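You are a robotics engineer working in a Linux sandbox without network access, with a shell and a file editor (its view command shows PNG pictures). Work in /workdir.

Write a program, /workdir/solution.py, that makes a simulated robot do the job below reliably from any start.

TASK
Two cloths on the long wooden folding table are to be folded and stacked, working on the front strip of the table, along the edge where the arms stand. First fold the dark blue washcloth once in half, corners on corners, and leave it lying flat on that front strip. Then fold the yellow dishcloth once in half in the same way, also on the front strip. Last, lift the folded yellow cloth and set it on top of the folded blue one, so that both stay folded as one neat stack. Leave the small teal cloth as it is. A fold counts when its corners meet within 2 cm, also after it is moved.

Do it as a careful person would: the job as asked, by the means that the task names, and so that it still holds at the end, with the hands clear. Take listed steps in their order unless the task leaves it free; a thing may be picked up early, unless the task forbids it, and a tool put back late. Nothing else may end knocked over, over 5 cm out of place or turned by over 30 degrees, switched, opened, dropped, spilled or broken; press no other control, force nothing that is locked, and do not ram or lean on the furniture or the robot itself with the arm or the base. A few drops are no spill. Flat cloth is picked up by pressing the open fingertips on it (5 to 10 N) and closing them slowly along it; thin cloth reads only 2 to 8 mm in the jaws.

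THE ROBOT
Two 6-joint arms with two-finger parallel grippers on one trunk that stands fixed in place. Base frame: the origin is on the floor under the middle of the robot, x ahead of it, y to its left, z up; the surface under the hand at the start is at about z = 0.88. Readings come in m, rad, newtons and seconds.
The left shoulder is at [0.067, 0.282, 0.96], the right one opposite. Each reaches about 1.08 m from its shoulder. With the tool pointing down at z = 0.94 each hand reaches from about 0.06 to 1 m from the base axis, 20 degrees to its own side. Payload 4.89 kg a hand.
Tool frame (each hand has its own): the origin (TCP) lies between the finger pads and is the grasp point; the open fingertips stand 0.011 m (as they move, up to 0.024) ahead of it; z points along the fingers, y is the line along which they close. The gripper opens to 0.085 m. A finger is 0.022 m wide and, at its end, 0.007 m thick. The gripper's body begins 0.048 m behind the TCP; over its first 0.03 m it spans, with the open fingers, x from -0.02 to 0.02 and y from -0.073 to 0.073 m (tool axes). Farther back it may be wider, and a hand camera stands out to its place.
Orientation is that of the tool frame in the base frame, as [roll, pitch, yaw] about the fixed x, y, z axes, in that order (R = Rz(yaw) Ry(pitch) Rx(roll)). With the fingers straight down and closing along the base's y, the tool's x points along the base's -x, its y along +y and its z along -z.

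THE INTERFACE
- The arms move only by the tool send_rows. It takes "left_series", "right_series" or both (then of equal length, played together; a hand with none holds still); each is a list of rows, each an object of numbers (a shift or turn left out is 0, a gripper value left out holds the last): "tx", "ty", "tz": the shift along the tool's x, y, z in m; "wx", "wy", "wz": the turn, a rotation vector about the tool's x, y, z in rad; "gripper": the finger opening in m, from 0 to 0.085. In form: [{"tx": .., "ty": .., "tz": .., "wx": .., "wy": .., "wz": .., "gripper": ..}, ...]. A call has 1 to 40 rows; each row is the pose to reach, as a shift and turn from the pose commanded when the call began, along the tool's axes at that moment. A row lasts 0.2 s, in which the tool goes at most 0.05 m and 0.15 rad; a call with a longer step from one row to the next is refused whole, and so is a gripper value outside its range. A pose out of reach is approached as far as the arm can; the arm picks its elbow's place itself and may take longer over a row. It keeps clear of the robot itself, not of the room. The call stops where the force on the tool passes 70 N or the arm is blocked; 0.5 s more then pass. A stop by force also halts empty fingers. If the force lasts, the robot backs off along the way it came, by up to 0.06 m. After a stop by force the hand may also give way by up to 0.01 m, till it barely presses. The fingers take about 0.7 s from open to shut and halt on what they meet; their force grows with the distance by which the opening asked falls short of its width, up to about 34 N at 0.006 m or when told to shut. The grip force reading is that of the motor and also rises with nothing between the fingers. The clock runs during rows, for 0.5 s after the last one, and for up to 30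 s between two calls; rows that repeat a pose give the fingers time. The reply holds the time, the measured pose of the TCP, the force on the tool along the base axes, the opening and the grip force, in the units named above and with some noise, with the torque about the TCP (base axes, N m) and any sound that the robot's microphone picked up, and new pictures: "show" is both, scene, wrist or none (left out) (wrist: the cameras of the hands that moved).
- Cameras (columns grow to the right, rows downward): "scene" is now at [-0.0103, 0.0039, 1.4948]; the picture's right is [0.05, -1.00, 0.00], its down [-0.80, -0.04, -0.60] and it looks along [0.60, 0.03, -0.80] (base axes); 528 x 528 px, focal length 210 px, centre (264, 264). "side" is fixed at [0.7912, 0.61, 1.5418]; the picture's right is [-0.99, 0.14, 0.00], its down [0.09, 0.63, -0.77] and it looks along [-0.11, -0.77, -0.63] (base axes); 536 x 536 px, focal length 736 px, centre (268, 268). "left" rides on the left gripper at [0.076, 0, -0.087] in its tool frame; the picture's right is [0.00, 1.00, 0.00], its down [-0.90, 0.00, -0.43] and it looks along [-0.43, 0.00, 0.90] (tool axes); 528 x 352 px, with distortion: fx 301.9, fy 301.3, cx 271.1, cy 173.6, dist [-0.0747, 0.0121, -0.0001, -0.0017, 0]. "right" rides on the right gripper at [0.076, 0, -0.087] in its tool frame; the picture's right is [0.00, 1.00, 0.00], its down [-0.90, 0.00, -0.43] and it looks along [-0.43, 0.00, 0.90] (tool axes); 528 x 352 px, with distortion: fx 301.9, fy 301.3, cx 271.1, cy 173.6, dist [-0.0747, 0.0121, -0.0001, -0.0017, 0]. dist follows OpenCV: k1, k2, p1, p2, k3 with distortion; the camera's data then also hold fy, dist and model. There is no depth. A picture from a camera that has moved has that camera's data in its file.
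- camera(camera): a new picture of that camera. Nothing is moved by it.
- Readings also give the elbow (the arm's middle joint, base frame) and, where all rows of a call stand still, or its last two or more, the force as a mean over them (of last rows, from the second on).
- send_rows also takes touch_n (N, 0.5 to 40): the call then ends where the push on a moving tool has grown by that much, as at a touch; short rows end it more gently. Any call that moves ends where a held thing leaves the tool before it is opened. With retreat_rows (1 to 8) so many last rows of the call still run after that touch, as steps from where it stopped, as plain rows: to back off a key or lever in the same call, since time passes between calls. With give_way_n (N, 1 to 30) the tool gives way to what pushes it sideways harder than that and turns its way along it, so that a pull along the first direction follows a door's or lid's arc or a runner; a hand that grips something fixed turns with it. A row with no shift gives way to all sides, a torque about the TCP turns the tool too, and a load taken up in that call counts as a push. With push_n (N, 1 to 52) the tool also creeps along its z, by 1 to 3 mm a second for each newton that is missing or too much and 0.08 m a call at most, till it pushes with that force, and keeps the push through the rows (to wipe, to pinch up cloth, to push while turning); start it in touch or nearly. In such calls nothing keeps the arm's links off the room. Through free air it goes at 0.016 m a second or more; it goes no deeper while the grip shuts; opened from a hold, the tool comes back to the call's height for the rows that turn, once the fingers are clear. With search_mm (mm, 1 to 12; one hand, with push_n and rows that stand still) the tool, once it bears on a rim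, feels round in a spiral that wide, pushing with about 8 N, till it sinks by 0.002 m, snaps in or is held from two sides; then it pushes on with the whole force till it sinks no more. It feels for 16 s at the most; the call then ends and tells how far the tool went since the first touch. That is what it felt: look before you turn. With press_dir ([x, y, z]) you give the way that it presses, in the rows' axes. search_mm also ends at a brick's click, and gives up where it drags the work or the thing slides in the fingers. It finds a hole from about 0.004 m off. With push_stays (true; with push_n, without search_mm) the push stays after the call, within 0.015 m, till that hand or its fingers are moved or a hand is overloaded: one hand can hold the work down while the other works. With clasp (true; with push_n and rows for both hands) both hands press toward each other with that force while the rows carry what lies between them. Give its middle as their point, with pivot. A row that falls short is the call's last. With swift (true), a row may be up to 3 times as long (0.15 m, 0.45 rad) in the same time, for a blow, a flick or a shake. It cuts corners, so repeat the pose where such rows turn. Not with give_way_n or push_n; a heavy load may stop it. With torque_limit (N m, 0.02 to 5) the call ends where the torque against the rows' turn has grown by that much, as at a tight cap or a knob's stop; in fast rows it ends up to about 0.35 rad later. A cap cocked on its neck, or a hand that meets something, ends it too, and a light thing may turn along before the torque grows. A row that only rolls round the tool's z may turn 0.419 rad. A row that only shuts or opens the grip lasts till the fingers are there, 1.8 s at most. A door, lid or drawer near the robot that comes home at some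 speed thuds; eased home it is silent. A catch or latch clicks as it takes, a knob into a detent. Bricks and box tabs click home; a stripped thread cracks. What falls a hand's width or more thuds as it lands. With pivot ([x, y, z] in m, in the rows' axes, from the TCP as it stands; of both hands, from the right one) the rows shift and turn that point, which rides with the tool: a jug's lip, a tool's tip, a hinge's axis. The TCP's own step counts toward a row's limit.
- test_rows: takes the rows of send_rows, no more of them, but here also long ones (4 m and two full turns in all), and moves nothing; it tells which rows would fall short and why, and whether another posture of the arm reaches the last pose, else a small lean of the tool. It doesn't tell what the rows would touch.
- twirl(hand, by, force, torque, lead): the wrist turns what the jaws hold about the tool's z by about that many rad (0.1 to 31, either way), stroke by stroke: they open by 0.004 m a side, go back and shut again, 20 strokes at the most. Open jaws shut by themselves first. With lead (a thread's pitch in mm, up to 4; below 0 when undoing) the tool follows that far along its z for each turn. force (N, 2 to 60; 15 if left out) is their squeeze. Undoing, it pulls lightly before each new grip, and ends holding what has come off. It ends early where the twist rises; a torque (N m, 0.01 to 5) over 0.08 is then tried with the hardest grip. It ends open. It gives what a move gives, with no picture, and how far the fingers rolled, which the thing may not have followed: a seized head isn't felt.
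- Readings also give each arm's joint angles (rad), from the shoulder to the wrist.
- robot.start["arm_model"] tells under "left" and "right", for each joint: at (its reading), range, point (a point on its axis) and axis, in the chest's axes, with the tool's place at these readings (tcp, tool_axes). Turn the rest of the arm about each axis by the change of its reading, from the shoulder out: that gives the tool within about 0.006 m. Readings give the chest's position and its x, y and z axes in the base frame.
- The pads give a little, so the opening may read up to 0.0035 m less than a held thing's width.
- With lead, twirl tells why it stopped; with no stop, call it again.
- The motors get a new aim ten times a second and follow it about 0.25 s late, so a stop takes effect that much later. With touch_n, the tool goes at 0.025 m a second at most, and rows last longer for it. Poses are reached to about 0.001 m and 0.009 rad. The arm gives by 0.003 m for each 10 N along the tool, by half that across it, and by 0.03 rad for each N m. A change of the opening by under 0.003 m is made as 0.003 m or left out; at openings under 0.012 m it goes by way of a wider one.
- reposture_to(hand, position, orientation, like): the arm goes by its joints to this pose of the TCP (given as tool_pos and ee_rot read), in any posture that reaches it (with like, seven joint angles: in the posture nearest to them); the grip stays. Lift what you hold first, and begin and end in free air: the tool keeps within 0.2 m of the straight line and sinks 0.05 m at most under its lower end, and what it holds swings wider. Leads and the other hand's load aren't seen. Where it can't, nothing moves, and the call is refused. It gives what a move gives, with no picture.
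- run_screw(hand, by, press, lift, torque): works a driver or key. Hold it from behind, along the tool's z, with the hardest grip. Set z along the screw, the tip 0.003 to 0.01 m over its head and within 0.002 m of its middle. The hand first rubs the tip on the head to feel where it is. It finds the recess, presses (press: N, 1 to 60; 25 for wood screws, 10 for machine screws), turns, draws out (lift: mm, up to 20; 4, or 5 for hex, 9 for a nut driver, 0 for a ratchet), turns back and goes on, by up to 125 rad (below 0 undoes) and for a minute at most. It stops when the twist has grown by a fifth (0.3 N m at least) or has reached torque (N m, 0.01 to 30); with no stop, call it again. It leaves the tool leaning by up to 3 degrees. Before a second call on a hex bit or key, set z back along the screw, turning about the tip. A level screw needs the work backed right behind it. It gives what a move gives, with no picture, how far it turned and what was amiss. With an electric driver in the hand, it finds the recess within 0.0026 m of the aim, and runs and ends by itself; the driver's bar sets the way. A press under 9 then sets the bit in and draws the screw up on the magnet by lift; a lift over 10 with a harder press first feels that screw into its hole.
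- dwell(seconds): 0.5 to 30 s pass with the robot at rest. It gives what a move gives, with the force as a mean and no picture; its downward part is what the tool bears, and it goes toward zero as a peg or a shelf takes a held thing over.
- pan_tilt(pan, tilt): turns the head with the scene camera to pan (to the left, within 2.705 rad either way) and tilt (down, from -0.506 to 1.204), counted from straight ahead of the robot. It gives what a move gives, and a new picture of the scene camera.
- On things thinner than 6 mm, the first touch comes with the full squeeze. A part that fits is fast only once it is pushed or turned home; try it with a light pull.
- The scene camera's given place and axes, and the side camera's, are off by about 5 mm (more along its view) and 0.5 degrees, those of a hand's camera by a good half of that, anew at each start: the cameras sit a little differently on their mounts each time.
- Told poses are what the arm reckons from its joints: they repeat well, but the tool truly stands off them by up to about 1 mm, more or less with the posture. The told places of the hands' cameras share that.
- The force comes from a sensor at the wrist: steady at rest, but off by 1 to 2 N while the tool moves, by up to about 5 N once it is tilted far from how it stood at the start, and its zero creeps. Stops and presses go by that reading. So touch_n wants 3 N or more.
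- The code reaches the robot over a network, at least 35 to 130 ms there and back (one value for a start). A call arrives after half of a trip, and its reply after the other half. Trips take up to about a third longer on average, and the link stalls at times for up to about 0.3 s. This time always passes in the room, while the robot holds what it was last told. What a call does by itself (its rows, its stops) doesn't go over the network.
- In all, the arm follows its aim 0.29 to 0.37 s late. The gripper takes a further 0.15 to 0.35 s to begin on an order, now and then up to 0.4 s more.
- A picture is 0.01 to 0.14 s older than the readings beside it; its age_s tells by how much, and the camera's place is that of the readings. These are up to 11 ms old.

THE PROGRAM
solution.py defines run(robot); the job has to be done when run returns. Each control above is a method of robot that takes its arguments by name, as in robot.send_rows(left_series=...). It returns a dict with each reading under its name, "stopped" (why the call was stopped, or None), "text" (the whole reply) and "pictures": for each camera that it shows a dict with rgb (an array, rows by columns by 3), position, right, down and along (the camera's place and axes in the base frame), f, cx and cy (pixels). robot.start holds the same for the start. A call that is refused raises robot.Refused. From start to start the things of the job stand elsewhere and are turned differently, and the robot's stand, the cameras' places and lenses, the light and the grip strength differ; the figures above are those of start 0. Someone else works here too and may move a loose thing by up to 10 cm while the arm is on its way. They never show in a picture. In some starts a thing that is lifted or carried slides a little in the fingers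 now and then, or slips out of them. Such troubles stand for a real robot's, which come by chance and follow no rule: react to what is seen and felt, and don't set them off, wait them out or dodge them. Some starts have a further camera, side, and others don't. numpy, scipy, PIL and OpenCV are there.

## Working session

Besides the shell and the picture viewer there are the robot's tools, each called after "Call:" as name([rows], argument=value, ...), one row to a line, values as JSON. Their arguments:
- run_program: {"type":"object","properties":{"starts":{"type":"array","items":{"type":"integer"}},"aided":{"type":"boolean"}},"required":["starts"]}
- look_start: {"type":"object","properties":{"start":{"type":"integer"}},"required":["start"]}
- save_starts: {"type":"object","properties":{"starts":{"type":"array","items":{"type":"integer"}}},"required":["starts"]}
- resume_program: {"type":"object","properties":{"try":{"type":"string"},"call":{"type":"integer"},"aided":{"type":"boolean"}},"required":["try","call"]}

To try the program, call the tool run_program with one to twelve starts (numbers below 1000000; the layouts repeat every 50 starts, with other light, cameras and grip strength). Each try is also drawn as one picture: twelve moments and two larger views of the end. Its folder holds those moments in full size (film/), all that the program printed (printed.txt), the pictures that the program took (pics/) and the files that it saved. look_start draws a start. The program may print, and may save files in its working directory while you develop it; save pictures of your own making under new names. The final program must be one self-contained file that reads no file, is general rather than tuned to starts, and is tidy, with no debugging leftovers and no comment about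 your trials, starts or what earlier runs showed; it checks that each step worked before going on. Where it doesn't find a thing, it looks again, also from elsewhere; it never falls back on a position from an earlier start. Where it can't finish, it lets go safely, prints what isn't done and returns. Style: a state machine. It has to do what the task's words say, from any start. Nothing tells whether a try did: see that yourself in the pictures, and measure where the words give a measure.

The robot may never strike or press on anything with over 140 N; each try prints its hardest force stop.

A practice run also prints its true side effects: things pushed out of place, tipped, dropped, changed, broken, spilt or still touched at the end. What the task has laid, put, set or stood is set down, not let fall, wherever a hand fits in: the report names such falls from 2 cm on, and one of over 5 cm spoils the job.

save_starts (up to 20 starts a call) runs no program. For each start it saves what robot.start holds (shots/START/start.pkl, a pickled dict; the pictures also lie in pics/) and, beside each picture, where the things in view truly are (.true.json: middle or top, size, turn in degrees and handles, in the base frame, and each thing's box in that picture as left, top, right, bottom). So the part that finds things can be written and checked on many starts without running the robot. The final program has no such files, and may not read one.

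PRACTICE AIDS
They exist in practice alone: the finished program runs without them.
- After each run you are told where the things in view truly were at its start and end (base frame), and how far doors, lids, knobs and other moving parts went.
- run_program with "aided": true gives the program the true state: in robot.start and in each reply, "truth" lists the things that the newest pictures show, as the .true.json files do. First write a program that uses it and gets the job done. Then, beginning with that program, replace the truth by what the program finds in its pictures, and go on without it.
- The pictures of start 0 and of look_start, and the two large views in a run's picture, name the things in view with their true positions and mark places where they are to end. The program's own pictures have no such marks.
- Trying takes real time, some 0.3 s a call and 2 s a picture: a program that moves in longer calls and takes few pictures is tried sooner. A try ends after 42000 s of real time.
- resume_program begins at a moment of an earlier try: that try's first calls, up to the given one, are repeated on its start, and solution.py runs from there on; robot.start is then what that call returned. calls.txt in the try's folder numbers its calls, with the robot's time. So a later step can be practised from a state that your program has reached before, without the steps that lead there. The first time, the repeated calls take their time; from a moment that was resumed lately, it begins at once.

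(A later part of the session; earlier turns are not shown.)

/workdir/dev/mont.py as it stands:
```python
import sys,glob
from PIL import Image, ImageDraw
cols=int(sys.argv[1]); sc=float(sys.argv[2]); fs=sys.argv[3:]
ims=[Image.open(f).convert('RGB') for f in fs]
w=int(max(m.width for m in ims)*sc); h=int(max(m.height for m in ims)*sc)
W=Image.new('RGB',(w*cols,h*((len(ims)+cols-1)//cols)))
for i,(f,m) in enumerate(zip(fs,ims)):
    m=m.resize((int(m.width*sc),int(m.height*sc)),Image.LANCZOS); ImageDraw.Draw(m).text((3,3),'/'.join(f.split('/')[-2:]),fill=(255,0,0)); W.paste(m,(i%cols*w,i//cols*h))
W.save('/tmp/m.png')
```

```bash
cd /workdir; cat dev/sol.py; cat dev/var.py; cat dev/wrap.py; cat dev/build.sh
```

```text
"""Fold the blue cloth, fold the yellow cloth, and stack the yellow one on the blue one.

Both hands work side by side. They pinch a cloth at its two far corners and lay these on the
near ones; the folded yellow cloth is carried by its crease. The head camera finds the cloths
and the free table, the hand cameras measure the corners. Pairs of points are arrays with the
left hand's row first; points on the table have z = 0, and heights are added where needed.
"""
from collections import Counter, namedtuple

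import cv2
import numpy as np
from scipy.spatial.transform import Rotation

HANDS = ("left", "right")
SIDES = np.array([[1.0], [-1.0]])
AHEAD = np.array([1.0, 0.0, 0.0])
UP = np.array([0.0, 0.0, 1.0])

ARM_BASES = np.array([[0.06, 0.42, 0.0], [0.06, -0.42, 0.0]])
REACH = 0.88            # level distance from an arm's base, tool down, just over the table
TABLE = 0.88            # height of its top
TABLE_FACE = 0.038      # how far the slab's front face seems to stand out from its top edge
STRIP_DEPTH = 0.22

WIDE_OPEN = 0.085
EMPTY_GAP = 0.0012      # jaws that read less hold nothing
NARROWEST = 0.145       # cloth that has room for both hands side by side
BEYOND_EDGE = 0.012     # from the cloth's edge to the outer finger, before a pinch
SLIDE_FORCE = 5.0
LEAN = 0.5              # of the hands, toward where they lay the cloth down
FRESH_SETBACK = 0.0115  # how far the upper hem may lie behind the lower one, just after a fold
FINAL_SETBACK = 0.0185  # and in the stack
TRIES = 4

# bite: cloth between the inner finger and the edge; inset: from the cloth's side to the finger's middle;
# gap: the least that the jaws read when they have it all; lean: raises the finger on the robot's side.
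Pinch = namedtuple("Pinch", "bite inset force gap lean", defaults=(EMPTY_GAP, 0.0))
HEM = Pinch(0.022, 0.016, 7.0)
CREASE = Pinch(0.034, 0.02, 9.5, gap=0.0018)    # deep and firm, so that the jaws get the lower layer too
UPPER_HEM = Pinch(0.045, 0.016, 3.5, lean=0.1)   # light, so that the jaws get the upper layer alone

# spring: how much farther than its length a released hem falls, left and right;
# sweep: the height of the finger that smooths the hem; play: how much deeper than half a good fold may look.
Fabric = namedtuple("Fabric", "spring sweep play")
FABRICS = {"blue": Fabric((0.007, 0.007), 0.016, 0.008),
           "yellow": Fabric((-0.007, 0.001), 0.011, 0.006)}


class GiveUp(Exception):
    """The job cannot be finished."""


# ---------------------------------------------------------------- geometry

def unit(vector):
    return vector / np.linalg.norm(vector)


def spin(vector):
    return Rotation.from_rotvec(vector).as_matrix()


def heading(direction):
    return np.arctan2(direction[1], direction[0])


def fingertip(gap):
    """How far the fingertips stand ahead of the TCP at this opening."""
    return np.sqrt(0.0575 ** 2 - (gap / 2 - 0.0055) ** 2) - 0.033


def hand_axes(ahead, lean=0.0):
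    """Both tools' axes: fingers down, closing along `ahead`, cameras on the outer sides.

    A positive lean tips the hands' bodies toward `ahead`.
    """
    down = np.diag([-1.0, 1.0, -1.0])
    tip = spin(np.cross(UP, ahead) * lean)
    return np.array([tip @ spin(UP * (heading(ahead) - side * np.pi / 2)) @ down for side in (1, -1)])


class Outline:
    """A cloth's near and far pairs of corners on the table."""

    def __init__(self, near, far):
        self.near, self.far = near, far
        self.centre = (near + far).mean(axis=0) / 2
        self.across = unit(near[0] + far[0] - near[1] - far[1])
        self.ahead = np.cross(self.across, UP)
        self.depths = (far - near) @ self.ahead
        self.widths = np.array([near[0] - near[1], far[0] - far[1]]) @ self.across

    def moved(self, shift, turn):
        return Outline(*((np.array([self.near, self.far]) - self.centre) @ spin(UP * turn).T + self.centre + shift))

    def inside(self, corners, inset, back=0.0):
        """The pair of corners, drawn in from the sides and back toward the robot."""
        return corners - SIDES * self.across * inset - self.ahead * back

    def reversed(self):
        """The same outline with near and far swapped, for work on the near edge."""
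        other = Outline(self.near, self.far)
        other.near, other.far, other.ahead = self.far, self.near, -self.ahead
        return other

    def is_even(self):
        """Whether the cloth shows as a filled rectangle."""
        return self.fill > 0.82 and np.ptp(self.depths) < 0.018 and np.ptp(self.widths) < 0.018

    def rim(self):
        ring = np.array([self.near[0], self.near[1], self.far[1], self.far[0]])
        return np.linspace(ring, np.roll(ring, -1, axis=0), 8, endpoint=False).reshape(-1, 3)


# ---------------------------------------------------------------- pictures

def project(picture, points):
    """Pixel columns and rows of base-frame points; far off the picture for those out of view."""
    rays = points - picture["position"]
    depth = rays @ picture["along"]
    x, y = (rays @ picture[axis] / np.maximum(depth, 1e-3) for axis in ("right", "down"))
    r2 = np.minimum(x * x + y * y, 4.0)
    k1, k2, p1, p2, k3 = picture.get("dist", np.zeros(5))
    radial = 1 + r2 * (k1 + r2 * (k2 + r2 * k3))
    x, y = (x * radial + 2 * p1 * x * y + p2 * (r2 + 2 * x * x),
            y * radial + p1 * (r2 + 2 * y * y) + 2 * p2 * x * y)
    pixels = np.stack([picture["cx"] + picture["f"] * x, picture["cy"] + picture.get("fy", picture["f"]) * y], -1)
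    return np.where(depth[..., None] > 0.02, pixels - 0.5, -1e4).astype(np.float32)


def log_light(picture, points):
    """The logarithm of the colours that a picture shows at a grid of points."""
    return np.log(cv2.remap(picture["rgb"], project(picture, points), None, cv2.INTER_LINEAR) + 8.0)


def table_grid(centre, ahead, half_depth, half_width, cell):
    """Points on the table, with rows along `ahead` and columns from right to left."""
    rows = np.arange(-half_depth, half_depth, cell)[:, None, None]
    columns = np.arange(-half_width, half_width, cell)[None, :, None]
    return centre + rows * ahead + columns * np.cross(UP, ahead)


def colour_masks(picture, grid, height, bare):
    """Where the grid is seen, and where it shows wood, blue or yellow.

    Colours are taken relative to the grid's part `bare`, which is mostly wood, so that the
    light's colour and the shadows drop out.
    """
    pixels = project(picture, grid + UP * height)
    seen = ((pixels >= 1) & (pixels <= np.array(picture["rgb"].shape[1::-1]) - 2)).all(axis=-1)
    light = log_light(picture, grid + UP * height)
    tints = np.dstack([light[..., 0] - light[..., 1], light[..., 1] - light[..., 2], light.mean(axis=-1)])
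    tints = cv2.GaussianBlur(tints, (3, 3), 0)
    if (seen & bare).any():
        tints -= np.median(tints[seen & bare], axis=0)
    red, yellow, bright = np.moveaxis(tints, -1, 0)
    hue = yellow - 1.8 * red
    masks = {"seen": seen,
             "wood": seen & (abs(red + yellow) < 0.3) & (abs(hue) < 0.25) & (bright > -0.8),
             "blue": seen & (red + yellow < -0.78) & (hue < 0.42),
             "yellow": seen & (yellow > 0.1) & (hue > 0.25)}
    masks["table"] = masks["wood"] | grown(masks["blue"] | masks["yellow"], 2)
    return masks


def grown(mask, cells):
    return cv2.dilate(mask.astype(np.uint8), np.ones((2 * cells + 1,) * 2, np.uint8)) > 0


def largest_blob(mask, ground):
    """The largest blob of a mask that lies on `ground`, filled, and its boundary as (rows, columns)."""
    mask = cv2.morphologyEx(mask.astype(np.uint8), cv2.MORPH_OPEN, np.ones((3, 3), np.uint8))
    contours = cv2.findContours(mask, cv2.RETR_EXTERNAL, cv2.CHAIN_APPROX_NONE)[0]
    for contour in sorted(contours, key=cv2.contourArea, reverse=True):
        blob = cv2.drawContours(np.zeros_like(mask), [contour], 0, 1, cv2.FILLED)
        if ground[grown(blob, 6) & ~grown(blob, 3)].mean() > 0.4:
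            return blob > 0, (contour[:, 0, 1], contour[:, 0, 0])
    return None


def find_corner(boundary, first, second):
    """The boundary's corner that points along two square directions, from the edges next to it."""
    along = np.stack([boundary @ first, boundary @ second], axis=-1)
    tip = along[along.sum(axis=1).argmax()]
    corner = tip.copy()
    for axis in (0, 1):
        back = tip - along
        edge = (back[:, 1 - axis] > 0.004) & (back[:, 1 - axis] < 0.028) & (back[:, axis] < back[:, 1 - axis])
        if edge.any():
            corner[axis] = np.median(along[edge, axis])
    return corner[0] * first + corner[1] * second


def find_outline(masks, colour, grid, ahead):
    """The outline of the cloth of this colour, its axis the one nearest to `ahead`; None if unseen."""
    found = largest_blob(masks[colour], masks["table"])
    if found is None:
        return None
    blob, edge = found
    area = blob.sum() * np.linalg.norm(grid[1, 0] - grid[0, 0]) ** 2
    if area < 0.006:
        return None
    boundary = grid[edge]
    _, size, angle = cv2.minAreaRect(boundary[:, :2].astype(np.float32))
    turn = (np.radians(angle) - heading(ahead) + np.pi / 4) % (np.pi / 2) - np.pi / 4
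    ahead = spin(UP * turn) @ ahead
    outline = Outline(*(np.array([find_corner(boundary, end * ahead, side * np.cross(UP, ahead))
                                  for side in (1, -1)]) for end in (-1, 1)))
    outline.area, outline.fill = area, area / np.prod(size)
    outline.whole = not grown(np.pad(~masks["seen"][1:-1, 1:-1], 1, constant_values=True), 2)[edge].any()
    return outline


def hand_masks(pictures, cloth, height):
    """A fine grid around a cloth and its masks, each half from the hand camera on its side."""
    grid = table_grid(cloth.centre, cloth.ahead, 0.18, 0.18, 0.001)
    bare = ((abs((grid - cloth.centre) @ cloth.ahead) > cloth.depths.max() / 2 + 0.01)
            | (abs((grid - cloth.centre) @ cloth.across) > cloth.widths.max() / 2 + 0.01))
    left, right = (colour_masks(picture, grid, height, bare) for picture in pictures)
    on_left = np.arange(grid.shape[1]) >= grid.shape[1] // 2
    return {name: np.where(on_left, left[name], right[name]) for name in left}, grid


def hem_setback(picture, corner, ahead, inward, height):
    """How far the upper layer's hem, a dark line, lies behind a near corner; 0 if it covers the corner."""
    steps = np.arange(0.003, 0.059, 0.001)
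    strip = corner + steps[:, None, None] * ahead + np.arange(0.006, 0.014, 0.001)[:, None] * inward
    light = log_light(picture, strip + UP * height).mean(axis=(1, 2))
    drops = light[:-3] - light[3:]
    return steps[drops.argmax() + 3] if drops.max() > 0.4 else 0.0


def finger_offset(picture):
    """How far the camera truly sits beside its told place, from its view of the shut fingers."""
    light = np.log(cv2.GaussianBlur(picture["rgb"], (3, 3), 0) + 8.0)
    row, column, distance = int(picture["cy"] + 0.15 * picture["f"]), int(picture["cx"]), 0.12
    band = light[row - 10:row + 10, column - 60:column + 60]
    tint = band[..., 0] - band[..., 2]
    behind = np.median(np.hstack([tint[:, :12], tint[:, -12:]]))
    finger = abs(tint - behind) > 0.5 * abs(np.median(tint[:, 45:75]) - behind)
    columns = np.nonzero(finger.mean(axis=0) > 0.5)[0]
    if not len(columns):
        return 0.0
    middle = column - 60 + (columns[0] + columns[-1] + 1) / 2
    offset = (picture["cx"] - middle) / picture["f"] * distance
    return offset if abs(offset) < 0.007 else 0.0


class TableMap:
    """The head camera's view of the table: the cloths, the front edge and the free wood."""

    CELL = 0.004

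    def __init__(self, picture):
        self.grid = table_grid(AHEAD * 0.6, AHEAD, 0.36, 0.8, self.CELL)
        before_robot = (abs(self.grid[..., 0] - 0.65) < 0.17) & (abs(self.grid[..., 1]) < 0.6)
        self.masks = colour_masks(picture, self.grid, TABLE + 0.002, before_robot)
        top = cv2.morphologyEx(self.masks["table"].astype(np.uint8), cv2.MORPH_OPEN, np.ones((21, 9), np.uint8))
        count, labels, stats, _ = cv2.connectedComponentsWithStats(top)
        if count < 2 or stats[1:, cv2.CC_STAT_WIDTH].max() < 50:
            raise GiveUp("the table is not in view")
        top = labels == 1 + stats[1:, cv2.CC_STAT_AREA].argmax()
        columns = np.nonzero(top.any(axis=0))[0]
        edge = self.grid[top.argmax(axis=0)[columns], columns]
        normals = spin(UP * np.arange(-0.4, 0.4, 0.004)[:, None]) @ AHEAD
        offsets = edge @ normals.T
        best = np.minimum(abs(offsets - np.median(offsets, axis=0)), 0.01).sum(axis=0).argmin()
        self.ahead, self.front = normals[best], np.median(offsets[:, best]) + TABLE_FACE

    def cloth(self, colour, ahead):
        return find_outline(self.masks, colour, self.grid, ahead)

    def plan_slide(self, colour, cloth, folded):
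        """The smallest shift and turn after which both hands can work on the cloth; None if it lies well."""
        own = grown(largest_blob(self.masks[colour], self.masks["table"])[0], 2)
        free = cv2.morphologyEx((own | self.masks["wood"]).astype(np.uint8), cv2.MORPH_CLOSE, np.ones((3, 3), np.uint8))
        clearance = cv2.distanceTransform(free, cv2.DIST_L2, 5) * self.CELL

        def room(points):
            cells = np.rint((points - self.grid[0, 0])[..., :2] / self.CELL).astype(int)
            rows, columns = np.moveaxis(np.clip(cells, 0, np.array(clearance.shape) - 1), -1, 0)
            return clearance[rows, columns].min(axis=-1)

        def slack(turned, shifts):
            """The least margin of all that the cloth's place has to meet, for each shift."""
            shifts = shifts[:, None]
            pinch = turned.inside(turned.far, HEM.inset) + shifts
            crease = (turned.far if folded else (turned.near + turned.far) / 2) + shifts
            return np.min([REACH - np.linalg.norm(pinch - ARM_BASES, axis=-1).max(axis=-1),
                           room(pinch + turned.ahead * 0.02) - 0.028,
                           ((turned.near + shifts) @ self.ahead).min(axis=-1) - self.front - 0.002,
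                           self.front + STRIP_DEPTH - 0.03 - (crease @ self.ahead).max(axis=-1),
                           np.full(len(shifts), 0.1 * (0.45 - abs(heading(turned.ahead))))], axis=0)

        if slack(cloth, np.zeros((1, 3)))[0] >= 0:
            return None
        shifts = table_grid(np.zeros(3), AHEAD, 0.25, 0.25, 0.005).reshape(-1, 3)
        plans = []
        for turn in np.arange(-0.6, 0.61, 0.05):
            turned = cloth.moved(0, turn)
            margin = np.minimum(slack(turned, shifts), room(turned.rim() + shifts[:, None]) - 0.008)
            for share in (0.25, 0.5, 0.75):
                margin[room(cloth.moved(0, turn * share).rim() + share * shifts[:, None]) <= 0] = -1
            cost = np.linalg.norm(shifts, axis=1) + 0.1 * abs(turn) - 8 * np.minimum(margin, 0.014)
            plans.append((cost.min(), turn, shifts[cost.argmin()], margin[cost.argmin()]))
        _, turn, shift, margin = min(plans, key=lambda plan: plan[0])
< truncated lines 308-459 >
...id, cloth.ahead)
            if seen is None:
                return None
            seen.setback = max(hem_setback(picture, corner, seen.ahead, -side * seen.across, height)
                               for picture, corner, side in zip(pictures, seen.near, SIDES))
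            self.cloths[colour] = seen
            if seen.whole and np.linalg.norm(seen.centre - cloth.centre) < 0.03:
                return seen
        return None

    def is_open(self, colour, cloth):
        depth, width = self.sizes.get(colour, (cloth.depths.mean(), cloth.widths.mean()))
        return cloth.is_even() and min(depth, width) > NARROWEST and cloth.area > 0.85 * depth * width

    def is_halved(self, colour, cloth):
        depth, width = self.sizes[colour]
        return cloth.depths.max() < depth / 2 + FABRICS[colour].play and abs(cloth.widths[0] - width) < 0.014

    def is_folded(self, colour, cloth, setback):
        """Corners meet if the cloth is half as deep and no wider, and the lower layer does not stick out."""
        return (colour in self.sizes and self.is_halved(colour, cloth) and cloth.is_even()
                and cloth.area > 0.35 * np.prod(self.sizes[colour]) and cloth.setback < setback)

    # -- handling

    def approach(self, colour, grip):
        """Hover over the far corners and measure them once more; None if they are no longer there."""
        cloth, opening = self.cloths[colour], grip.bite + BEYOND_EDGE
        above = cloth.inside(cloth.far, grip.inset, grip.bite - opening / 2) + UP * (TABLE + 0.085)
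        self.arms.move(above, hand_axes(cloth.ahead), opening)
        masks, grid = hand_masks(self.hand_pictures(), cloth, TABLE + 0.004)
        corners = []
        for corner, side in zip(cloth.far, SIDES):
            found = largest_blob(masks[colour] & (np.linalg.norm(grid - corner, axis=-1) < 0.05), masks["table"])
            if found is None:
                return None
            corners.append(find_corner(grid[found[1]], cloth.ahead, side * cloth.across))
        if np.linalg.norm(corners - cloth.far, axis=1).max() > 0.012:
            return None
        return Outline(cloth.near, np.array(corners))

    def deepened(self, grip):
        return grip._replace(bite=grip.bite + self.extra_bite)

    def pinch(self, cloth, grip):
        """Pinch up the outline's far edge next to both corners; True if both hands have it."""
        opening = grip.bite + BEYOND_EDGE
        tips = cloth.inside(cloth.far, grip.inset, grip.bite - opening / 2) + UP * (TABLE + 0.02)
        if (self.arms.place_tips(tips, hand_axes(np.cross(cloth.across, UP), grip.lean), opening)
                and self.arms.press(grip.force) and self.arms.tips[:, 2].max() < TABLE + 0.012):
            self.arms.shut_on_cloth(-cloth.ahead, opening, grip.force)
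            if self.arms.holding(grip.gap).all():
                return True
        self.arms.let_go()
        self.extra_bite = min(self.extra_bite + 0.003, 0.006)
        return False

    def carry(self, tips, ahead, leans):
        """Carry the cloth along a path; if a hand loses it, take it back along that path and let go."""
        start = self.arms.tips
        if self.arms.carry(tips, ahead, leans) and self.arms.holding().all():
            return True
        reached = np.linalg.norm(np.array(tips) - self.arms.tips, axis=-1).sum(axis=-1).argmin()
        self.arms.carry([*tips[:reached][::-1], start + UP * 0.005], ahead, [*leans[:reached][::-1], 0.0])
        self.arms.let_go()
        return False

    def raise_edge(self, cloth, hang):
        """Lift the pinched far edge until the cloth hangs under it; True if both hands still have it."""
        start, angles = self.arms.tips, np.linspace(0, np.pi / 2, 15)[1:]
        tips = [start - cloth.ahead * 0.7 * hang * (1 - np.cos(a)) + UP * (hang + 0.06) * np.sin(a) for a in angles]
        return self.carry(tips, np.cross(cloth.across, UP), np.zeros(len(tips)))

    def lay_down(self, end, ahead, hang):
        """Trail a hanging cloth down along `ahead`, so that it lies flat behind the fingertips at `end`."""
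        top, shares = hang + 0.03, np.linspace(0, 1, 19)
        tips = [end - ahead * (top + 0.02) * (1 - s) + UP * top * max(0.0, 1 - s / 0.92) for s in shares]
        leans = LEAN * (0.7 + 0.3 * shares)
        self.arms.place_tips(tips[0] + UP * 0.01, hand_axes(ahead, leans[0]))
        self.arms.carry(tips, ahead, leans)
        self.arms.let_go()

    def lay_folded(self, place, height):
        """Lay the yellow cloth, which hangs by its crease, on the middle of an outline."""
        depth = self.picked_from.depths.mean()
        hang = depth - self.deepened(CREASE).bite + 0.005
        end = place.centre + SIDES * place.across * self.arms.half_span + place.ahead * (hang - depth / 2 + 0.005)
        self.lay_down(end + UP * height, place.ahead, hang)
        self.cloths["yellow"] = self.picked_from.moved(place.centre - self.picked_from.centre,
                                                       heading(place.ahead) - heading(self.picked_from.ahead))

    # -- states

    def survey(self):
        """Find the cloths with the head camera, turning the head if need be, and see if they lie well."""
        self.park()
        colours = ("blue", "yellow") if self.steps[0] == "stack" else (self.colour,)
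        for pan in (None, 0.0, 0.5, -0.5):
            if pan is not None:
                self.robot.pan_tilt(pan=pan, tilt=0.85)
            table = TableMap(self.arms.picture("scene"))
            found = {c: table.cloth(c, self.cloths[c].ahead if c in self.cloths else AHEAD) for c in colours}
            missing = [c for c, cloth in found.items() if cloth is None or not cloth.whole]
            if not missing:
                break
        else:
            raise GiveUp(f"the {missing[0]} cloth is not to be seen")
        self.cloths.update(found)
        if len(found) == 2 and np.linalg.norm(found["blue"].centre - found["yellow"].centre) < 0.1:
            return self.check_stack
        for colour, cloth in found.items():
            plan = table.plan_slide(colour, cloth, folded=cloth.depths.max() < 0.13)
            if plan and self.visits[self.slide, self.steps[0]] < TRIES:
                self.slide_plan = (cloth, *plan)
                return self.slide
        return self.inspect

    def slide(self):
        """Press on the cloth's middle with one open hand and draw it to a better place."""
        cloth, shift, turn = self.slide_plan
        hand = int(cloth.centre[1] < 0)
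        goal, axes = self.arms.read("tool_pos"), self.arms.axes
        axes[hand] = hand_axes(cloth.ahead)[hand]
        opening = float(np.clip(cloth.depths.min() - 0.05, 0.02, WIDE_OPEN))
        for height, step in ((0.08, 0.04), (0.018, 0.02)):
            goal[hand] = cloth.centre + UP * (TABLE + fingertip(opening) + height)
            self.arms.move(goal, axes, opening, step, hands=(hand,))
        if self.arms.press(SLIDE_FORCE, hands=(hand,)):
            axes[hand] = spin(UP * turn) @ axes[hand]
            self.arms.move(self.arms.read("tool_pos") + shift, axes, step=0.01, hands=(hand,), push_n=SLIDE_FORCE)
        return self.survey

    def inspect(self):
        """Look closely at the cloth in work and choose by how it lies: folded, open or neither."""
        colour = self.colour
        cloth = self.look_at(colour)
        if cloth is None:
            return self.survey
        if self.is_folded(colour, cloth, FRESH_SETBACK):
            if self.steps[0] == "stack":
                return self.grasp_crease
            self.steps.pop(0)
            self.extra_bite = 0.0
            return self.survey
        if self.steps[0] == "stack":
            self.steps.insert(0, "fold yellow")
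        if self.is_open(colour, cloth):
            self.sizes.setdefault(colour, (cloth.depths.mean(), cloth.widths.mean()))
            return self.fold
        return self.spread

    def fold(self):
        """Pinch the far corners, swing them onto the near ones, and smooth the hem out."""
        fabric, grip = FABRICS[self.colour], self.deepened(HEM)
        cloth = self.approach(self.colour, grip)
        if cloth is None or not self.pinch(cloth, grip):
            return self.survey
        start = self.arms.tips
        end = cloth.inside(cloth.near, grip.inset, -grip.bite - np.c_[list(fabric.spring)]) + UP * (TABLE + 0.018)
        shares, rise = np.linspace(0, 1, 21)[1:], 0.36 * cloth.depths.mean()
        tips = [start + (end - start) * (1 - np.cos(np.pi * s)) / 2 + UP * rise * np.sin(np.pi * s) for s in shares]
        if not self.carry(tips, cloth.ahead, -LEAN * shares):
            return self.survey
        # The pinch curls the hem back; drawing the far finger over it unrolls it.
        self.arms.set_jaws(0.02)
        shares, sink = np.linspace(0, 1, 9)[1:], 0.018 - fabric.sweep
        self.arms.carry([end - cloth.ahead * 0.045 * s - UP * sink * min(1, 2 * s) for s in shares],
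                        cloth.ahead, -LEAN * np.maximum(0, 1 - 1.3 * shares))
        self.arms.let_go()
        self.cloths[self.colour] = Outline(cloth.near, (cloth.near + cloth.far) / 2)
        return self.inspect

    def spread(self):
        """Open a cloth that lies badly: lift it by one layer of its near edge and lay it out again."""
        cloth = self.cloths[self.colour]
        if cloth.widths[0] < NARROWEST:
            raise GiveUp(f"the {self.colour} cloth lies crumpled")
        edge, hang = cloth.reversed(), self.sizes.get(self.colour, (0.2,))[0] - HEM.bite
        if self.pinch(edge, self.deepened(UPPER_HEM if cloth.setback else HEM)) and self.raise_edge(edge, hang):
            self.lay_down(cloth.inside(cloth.near, HEM.inset, -hang) + UP * (TABLE + 0.014), cloth.ahead, hang)
        return self.survey

    def grasp_crease(self):
        """Pinch the folded yellow cloth at both ends of its crease and lift it."""
        grip = self.deepened(CREASE)
        cloth = self.approach("yellow", grip)
        if cloth is None or not self.pinch(cloth, grip) or not self.raise_edge(cloth, cloth.depths.mean() - grip.bite):
            return self.survey
        self.picked_from = self.cloths["yellow"]
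        return self.stack

    def stack(self):
        """Carry the yellow cloth over the blue one and lay it there; if in doubt, lay it back."""
        base = self.look_at("blue", half_span=self.arms.half_span)
        if base is not None and self.arms.holding().all():
            if self.is_halved("blue", base):
                self.lay_folded(base, TABLE + 0.022)
                return self.check_stack
            self.steps.insert(0, "fold blue")
        self.lay_folded(self.picked_from, TABLE + 0.014)
        return self.survey

    def check_stack(self):
        """The yellow cloth has to lie folded, square and in the middle on the blue one."""
        cloth, base = self.look_at("yellow", height=TABLE + 0.016), self.cloths["blue"]
        if cloth is None:
            return self.survey
        if not self.is_folded("yellow", cloth, FINAL_SETBACK):
            raise GiveUp("the yellow cloth's corners have come apart on the stack")
        if np.linalg.norm(cloth.centre - base.centre) > 0.025 or abs(cloth.across @ base.ahead) > 0.2:
            raise GiveUp("the yellow cloth lies askew on the blue one")
        self.steps.pop(0)
        return None


def run(robot):
    job = Job(robot)
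    try:
        job.run()
    except (GiveUp, robot.Refused) as reason:
        print(f"Not done: {', '.join(job.steps)} ({reason}).")
    job.finish()
def pick(k,robot): return {}
def resumed(robot):
    j=Job(robot); A=j.arms; DEV['state']='probe'
    for i in range(5):
        j.hand_pictures(); log('gap',true_gap('yellow'),mm(true_c('yellow')))
        A.move(A.read('tool_pos')+UP*(0.012,0.02,0.03,0.05,0)[i]-AHEAD*(0.001,0.004,0.012,0.025,0)[i],A.axes,step=0.012)

# ===================== dev wrapper
import builtins, pickle
from PIL import Image
np.set_printoptions(precision=4, suppress=True, linewidth=200)
def log(*a):
    with open('log.txt','a') as f: builtins.print(*a,file=f)
def mm(v): return np.round(1000*np.asarray(v,float)).astype(int).tolist()
DEV=dict(n=0,state='',truth={},rec=[])
class Proxy:
    def __init__(s,r): s._r=r; s.start=r.start; s.Refused=r.Refused
    def __getattr__(s,k): return getattr(s._r,k)
    def _keep(s,o):
        for t in o.get('truth') or []:
            if t['name'] in('blue washcloth','yellow dishcloth'): DEV['truth'][t['name'].split()[0]]=t
        for cam,pic in (o.get('pictures') or {}).items():
            DEV['n']+=1; f=f"v{DEV['n']:02d}_{cam}_{DEV['state']}"
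            Image.fromarray(pic['rgb']).save(f+'.png')
            pickle.dump(dict(pic={k:v for k,v in pic.items() if k!='rgb'},truth=dict(DEV['truth']),state=DEV['state']),open(f+'.pkl','wb'))
        return o
    def camera(s,**k): return s._keep(s._r.camera(**k))
    def pan_tilt(s,**k): return s._keep(s._r.pan_tilt(**k))
    def send_rows(s,**k):
        L=s._keep(s._r.send_rows(**k))
        log(f"   [{L['clock']:.1f}] {'push' if 'push_n' in k else 'move'}",' | '.join(f"{mm(L[h+'_tool_pos'])} Fz={L[h+'_wrist_force'][2]:.1f} g={1000*L[h+'_finger_gap']:.1f} gf={L[h+'_finger_force']}" for h in HANDS),('STOP '+L['stopped']) if L['stopped'] else '')
        return L
def true_c(c):
    t=DEV['truth'].get(c); return None if t is None else np.array(t['own_corners'])
def true_gap(c):
    C=true_c(c); return None if C is None else mm(C[[3,2]]-C[[0,1]])
def note(**k): DEV['rec'].append(k); pickle.dump(DEV['rec'],open('rec.pkl','wb')); log('NOTE',k)
def hook(name):
    f=getattr(Job,name)
    def g(self,*a,**k):
        r=f(self,*a,**k); c=a[0]; C=true_c(c)
        if r is None: note(what=name,state=DEV['state'],colour=c,found=False)
        else:
            d=dict(what=name,state=DEV['state'],colour=c,depths=mm(r.depths),widths=mm(r.widths),near=mm(r.near[:,:2]),far=mm(r.far[:,:2]),setback=mm(getattr(r,'setback',0)),fill=round(float(getattr(r,'fill',0)),3),area=round(float(getattr(r,'area',0)/np.prod(self.sizes.get(c,1))),3),size=mm(self.sizes.get(c,0)),off=np.round(1000*np.array(self.camera_offsets),1).tolist())
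            if C is not None: d.update(true=mm(C),gap=true_gap(c),top=DEV['truth'][c]['top_z'],centre=mm(DEV['truth'][c]['centre']))
            note(**d)
        return r
    setattr(Job,name,g)
for n_ in('look_at','approach'): hook(n_)
def hook_state(name):
    f=getattr(Job,name)
    def g(self):
        DEV['state']=name; log('STATE',name,self.steps[:1]); return f(self)
    g.__name__=name; setattr(Job,name,g)
_src=[k for k,v in vars(Job).items() if callable(v)]
for n_ in _src[_src.index('survey'):]: hook_state(n_)
_run=run
def run(robot):
    k=start_id(robot); v=pick(k,robot); globals().update(v); note(what='variant',id=k,**v)
    (globals().get('resumed') or _run)(Proxy(robot))
#!/bin/bash
cd /workdir/dev; cat sol.py ids.py var.py wrap.py > ../solution.py; python3 -m py_compile ../solution.py
```

```bash
cd /workdir; ls runs/020_start118; cat runs/020_start118/log.txt
```

```text
calls.txt
film
film.png
log.txt
pics
printed.txt
rec.pkl
solution.py
v01_left_probe.pkl
v01_left_probe.png
v02_right_probe.pkl
v02_right_probe.png
v03_left_probe.pkl
v03_left_probe.png
v04_right_probe.pkl
v04_right_probe.png
v05_left_probe.pkl
v05_left_probe.png
v06_right_probe.pkl
v06_right_probe.png
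v07_left_probe.pkl
v07_left_probe.png
v08_right_probe.pkl
v08_right_probe.png
v09_left_probe.pkl
v09_left_probe.png
v10_right_probe.pkl
v10_right_probe.png
NOTE {'what': 'variant', 'id': 18}
gap [[-6, -2, 10], [-6, 1, 8]] [[461, -179, 881], [451, -347, 881], [445, -346, 889], [455, -181, 891]]
   [99.4] move [517, -200, 912] Fz=-0.3 g=6.4 gf=19.0 | [503, -332, 914] Fz=0.1 g=3.2 gf=42.2 
gap [[-5, -2, 9], [-7, 1, 8]] [[458, -180, 881], [451, -348, 881], [444, -347, 889], [453, -182, 890]]
   [100.8] move [514, -200, 933] Fz=0.2 g=6.4 gf=19.0 | [498, -332, 933] Fz=-1.0 g=3.2 gf=42.6 
gap [[-4, -2, 9], [-7, 0, 8]] [[460, -181, 881], [454, -348, 881], [447, -348, 889], [456, -183, 890]]
   [102.5] move [502, -200, 962] Fz=0.7 g=6.4 gf=19.2 | [487, -332, 963] Fz=-0.2 g=3.2 gf=42.6 
gap [[-4, 0, 9], [-8, 2, 2]] [[467, -187, 881], [471, -355, 886], [463, -353, 888], [463, -187, 890]]
   [104.5] move [476, -200, 1013] Fz=-0.1 g=6.4 gf=18.5 | [461, -332, 1014] Fz=-0.2 g=3.2 gf=43.6 
gap [[-17, 4, 17], [-15, 4, 0]] [[478, -192, 909], [458, -356, 935], [443, -352, 935], [461, -188, 926]]
   [105.7] move [476, -200, 1013] Fz=-0.4 g=6.4 gf=19.5 | [461, -332, 1014] Fz=0.0 g=3.2 gf=43.0 
```

```bash
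cd /workdir; python3 dev/mont.py 2 1 runs/020_start118/v01_left_probe.png runs/020_start118/v02_right_probe.png runs/020_start118/v05_left_probe.png runs/020_start118/v06_right_probe.png runs/020_start118/v09_left_probe.png runs/020_start118/v10_right_probe.png; sed -n 305,462p dev/sol.py
```

```text
            plans.append((cost.min(), turn, shifts[cost.argmin()], margin[cost.argmin()]))
        _, turn, shift, margin = min(plans, key=lambda plan: plan[0])
        return (shift, turn) if margin > 0 else None


# ---------------------------------------------------------------- arms

class Arms:
    """Moves both hands by poses in the base frame and keeps the last readings."""

    def __init__(self, robot):
        self.robot, self.reply = robot, robot.start

    def read(self, name):
        return np.array([self.reply[f"{hand}_{name}"] for hand in HANDS])

    @property
    def axes(self):
        return Rotation.from_euler("xyz", self.read("ee_rot")).as_matrix()

    @property
    def tips(self):
        return self.read("tool_pos") + self.axes[:, :, 2] * fingertip(self.read("finger_gap"))[:, None]

    @property
    def half_span(self):
        return np.linalg.norm(np.diff(self.tips, axis=0)) / 2

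    def send(self, rows, **options):
        """Play rows, given by the hand's index; True if they ran to their end."""
        self.reply = self.robot.send_rows(**{f"{HANDS[i]}_series": series for i, series in rows.items()}, **options)
        return not self.reply["stopped"]

    def follow(self, poses, gap=None, hands=(0, 1), **options):
        """Go through (TCP pair, axes pair) poses, one to a row."""
        places, axes = self.read("tool_pos"), self.axes
        rows = {i: [] for i in hands}
        for goal, goal_axes in poses:
            for i in hands:
                step = [*(axes[i].T @ (goal[i] - places[i])), *Rotation.from_matrix(axes[i].T @ goal_axes[i]).as_rotvec()]
                row = dict(zip(("tx", "ty", "tz", "wx", "wy", "wz"), map(float, step)))
                rows[i].append(row if gap is None else {**row, "gripper": gap})
        return self.send(rows, **options)

    def move(self, goal, goal_axes, gap=None, step=0.04, **options):
        """Go straight to a pose of both TCPs."""
        places, axes = self.read("tool_pos"), self.axes
        turns = Rotation.from_matrix(goal_axes @ axes.transpose(0, 2, 1)).as_rotvec()
        count = int(max(np.linalg.norm(goal - places, axis=1).max() / step, np.linalg.norm(turns, axis=1).max() / 0.12)) + 1
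        shares = np.linspace(0, 1, min(count, 40) + 1)[1:]
        return self.follow([(places + (goal - places) * s, spin(turns * s) @ axes) for s in shares], gap, **options)

    def carry(self, tips, ahead, leans):
        """Lead the fingertips along a path while the hands lean."""
        axes = [hand_axes(ahead, lean) for lean in leans]
        return self.follow([(pair - both[:, :, 2] * fingertip(0.004), both) for pair, both in zip(tips, axes)])

    def place_tips(self, tips, axes, gap=None):
        return self.move(tips - axes[:, :, 2] * fingertip(gap or 0.004), axes, gap, step=0.02)

    def press(self, force, hands=(0, 1)):
        """Creep down until the fingertips bear on something."""
        for _ in range(6):
            self.send({i: [{}] * 5 for i in hands}, push_n=force)
            if (self.read("wrist_force")[list(hands), 2] > force - 2.5).all():
                return True
        return False

    def shut_on_cloth(self, toward, opening, force):
        """Shut the pressed jaws slowly, so that the finger on the side `toward` stays where it is."""
        signs = np.sign(self.axes[:, :, 1] @ toward)
        gaps = np.linspace(opening, 0.015, 5)[1:]
        self.send({i: [{"gripper": gap, "ty": signs[i] * (opening - gap) / 2} for gap in gaps] for i in (0, 1)}, push_n=force)
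        self.send({i: [{"gripper": 0.0, "ty": signs[i] * shift} for shift in (0.002, 0.004, 0.005, 0.005, 0.005)]
                   for i in (0, 1)}, push_n=force)

    def holding(self, least=EMPTY_GAP):
        gaps = self.read("finger_gap")
        return (gaps > least) & (gaps < 0.015)

    def set_jaws(self, gap, rows=2):
        self.send({i: [{"gripper": gap}] * rows for i in (0, 1)})

    def let_go(self):
        """Open a little and draw the fingers out along themselves."""
        self.set_jaws(0.02)
        self.move(self.read("tool_pos") - self.axes[:, :, 2] * 0.04, self.axes, step=0.01)

    def picture(self, camera):
        return self.robot.camera(camera=camera)["pictures"][camera]


# ---------------------------------------------------------------- the job

class Job:
    """The state machine: each state is a method that returns the next one."""

    def __init__(self, robot):
        self.robot, self.arms = robot, Arms(robot)
        self.steps = ["fold blue", "fold yellow", "stack"]
        self.camera_offsets = [0.0, 0.0]
        self.cloths = {}        # each cloth's latest outline
        self.sizes = {}         # each cloth's depth and width when it lies open
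        self.picked_from = None  # the outline that the folded yellow cloth had on the table
        self.slide_plan = None
        self.extra_bite = 0.0   # grows with each pinch that misses
        self.visits = Counter()

    @property
    def colour(self):
        return "blue" if self.steps[0] == "fold blue" else "yellow"

    def run(self):
        state = self.survey
        while state:
            self.visits[state, self.steps[0]] += 1
            if self.visits[state, self.steps[0]] > TRIES * (4 if state in (self.survey, self.inspect) else 1):
                raise GiveUp(f"too many tries at '{state.__name__}'")
            state = state()

    def finish(self):
        """Set down whatever is held, let go, and take the hands clear."""
        if self.arms.holding().any():
            self.arms.place_tips(self.arms.tips * [1, 1, 0] + UP * (TABLE + 0.025), self.arms.axes)
            self.arms.let_go()
        self.park()

    # -- looking

    def park(self):
        """Lift both hands, then take them aside, clear of the head camera's view."""
        places = self.arms.read("tool_pos")
        if places[:, 2].min() < TABLE + 0.1:
            places[:, 2] = np.maximum(places[:, 2], TABLE + 0.11)
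            self.arms.move(places, self.arms.axes)
        self.arms.move(np.array([0.55, 0.0, TABLE + 0.26]) + SIDES * [0, 0.22, 0], hand_axes(AHEAD))

    def hand_pictures(self, calibrate=False):
        """Both hand cameras' pictures, with their places corrected; to calibrate, the jaws have to be shut."""
        pictures = [self.arms.picture(hand) for hand in HANDS]
        if calibrate:
            self.camera_offsets = [finger_offset(picture) for picture in pictures]
        return [{**picture, "position": picture["position"] + offset * np.array(picture["right"])}
                for picture, offset in zip(pictures, self.camera_offsets)]

    def look_at(self, colour, height=TABLE + 0.004, half_span=0.068):
        """Measure a cloth from above with the hand cameras; None if it is not near where it was last seen."""
        for _ in range(3):
            cloth = self.cloths[colour]
            self.arms.move(cloth.centre + SIDES * cloth.across * half_span + UP * (TABLE + 0.17),
                           hand_axes(cloth.ahead), 0.0, step=0.03)
            pictures = self.hand_pictures(calibrate=cloth.depths.min() > 0.15)
            masks, grid = hand_masks(pictures, cloth, height)
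            seen = find_outline(masks, colour, grid, cloth.ahead)
            if seen is None:
                return None
            seen.setback = max(hem_setback(picture, corner, seen.ahead, -side * seen.across, height)
                               for picture, corner, side in zip(pictures, seen.near, SIDES))
```

View /tmp/m.png

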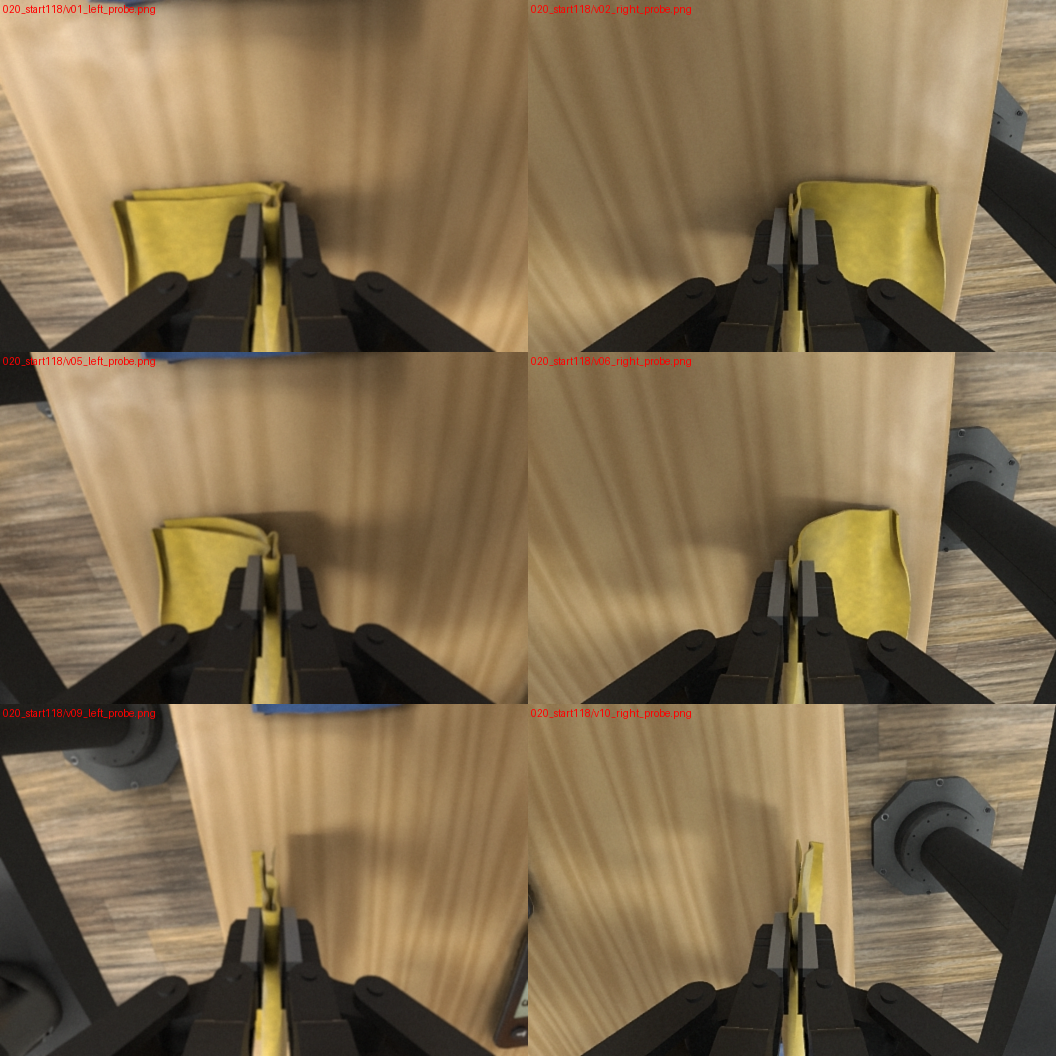

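```bash
cd /workdir; cat dev/grips.py; python3 dev/grips.py 2>&1 | tail -70
```

```text
import sys,glob,pickle,re,numpy as np
rows=[]
for pat in sys.argv[1:]:
  for d in sorted(glob.glob(f'/workdir/runs/{pat}*')):
    R=pickle.load(open(d+'/rec.pkl','rb')); L=open(d+'/log.txt').read()
    pre=L.split('STATE check_stack')[0]
    if pre.count('STATE grasp_crease')!=1 or pre.count('STATE fold')!=2 or 'spread' in pre or 'short' in pre or 'INDUCED slip' in pre: continue
    f=[r for r in R if r.get('what')=='look_at' and r['colour']=='yellow' and r['state']=='inspect' and 'gap' in r and max(r['depths'])<150]
    s=[r for r in R if r.get('state')=='check_stack' and 'gap' in r]
    if not f or not s: continue
    v={k:x for k,x in R[0].items() if k not in('what','id')}
    g=re.findall(r'g=(-?[\d.]+) gf=(\S+) \|.*g=(-?[\d.]+) gf=(\S+)',pre.split('STATE stack')[-1])[0]
    for i in(0,1): rows.append((str(list(v.values()))[:28],d.split('/')[-1][1:].replace('_start','/'),'LR'[i],float(g[2*i]),float(g[2*i+1]),f[0]['gap'][i][0],s[0]['gap'][i][0]-f[0]['gap'][i][0],s[0]['depths'][i]-f[0]['depths'][i]))
import itertools
for k,G in itertools.groupby(sorted(rows),key=lambda r:r[0]):
    print(k); print('   '+'  '.join(f"{r[1]}{r[2]} g{r[3]} f{r[4]:.0f} {r[5]}{r[6]:+d} D{r[7]};" for r in G))
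```

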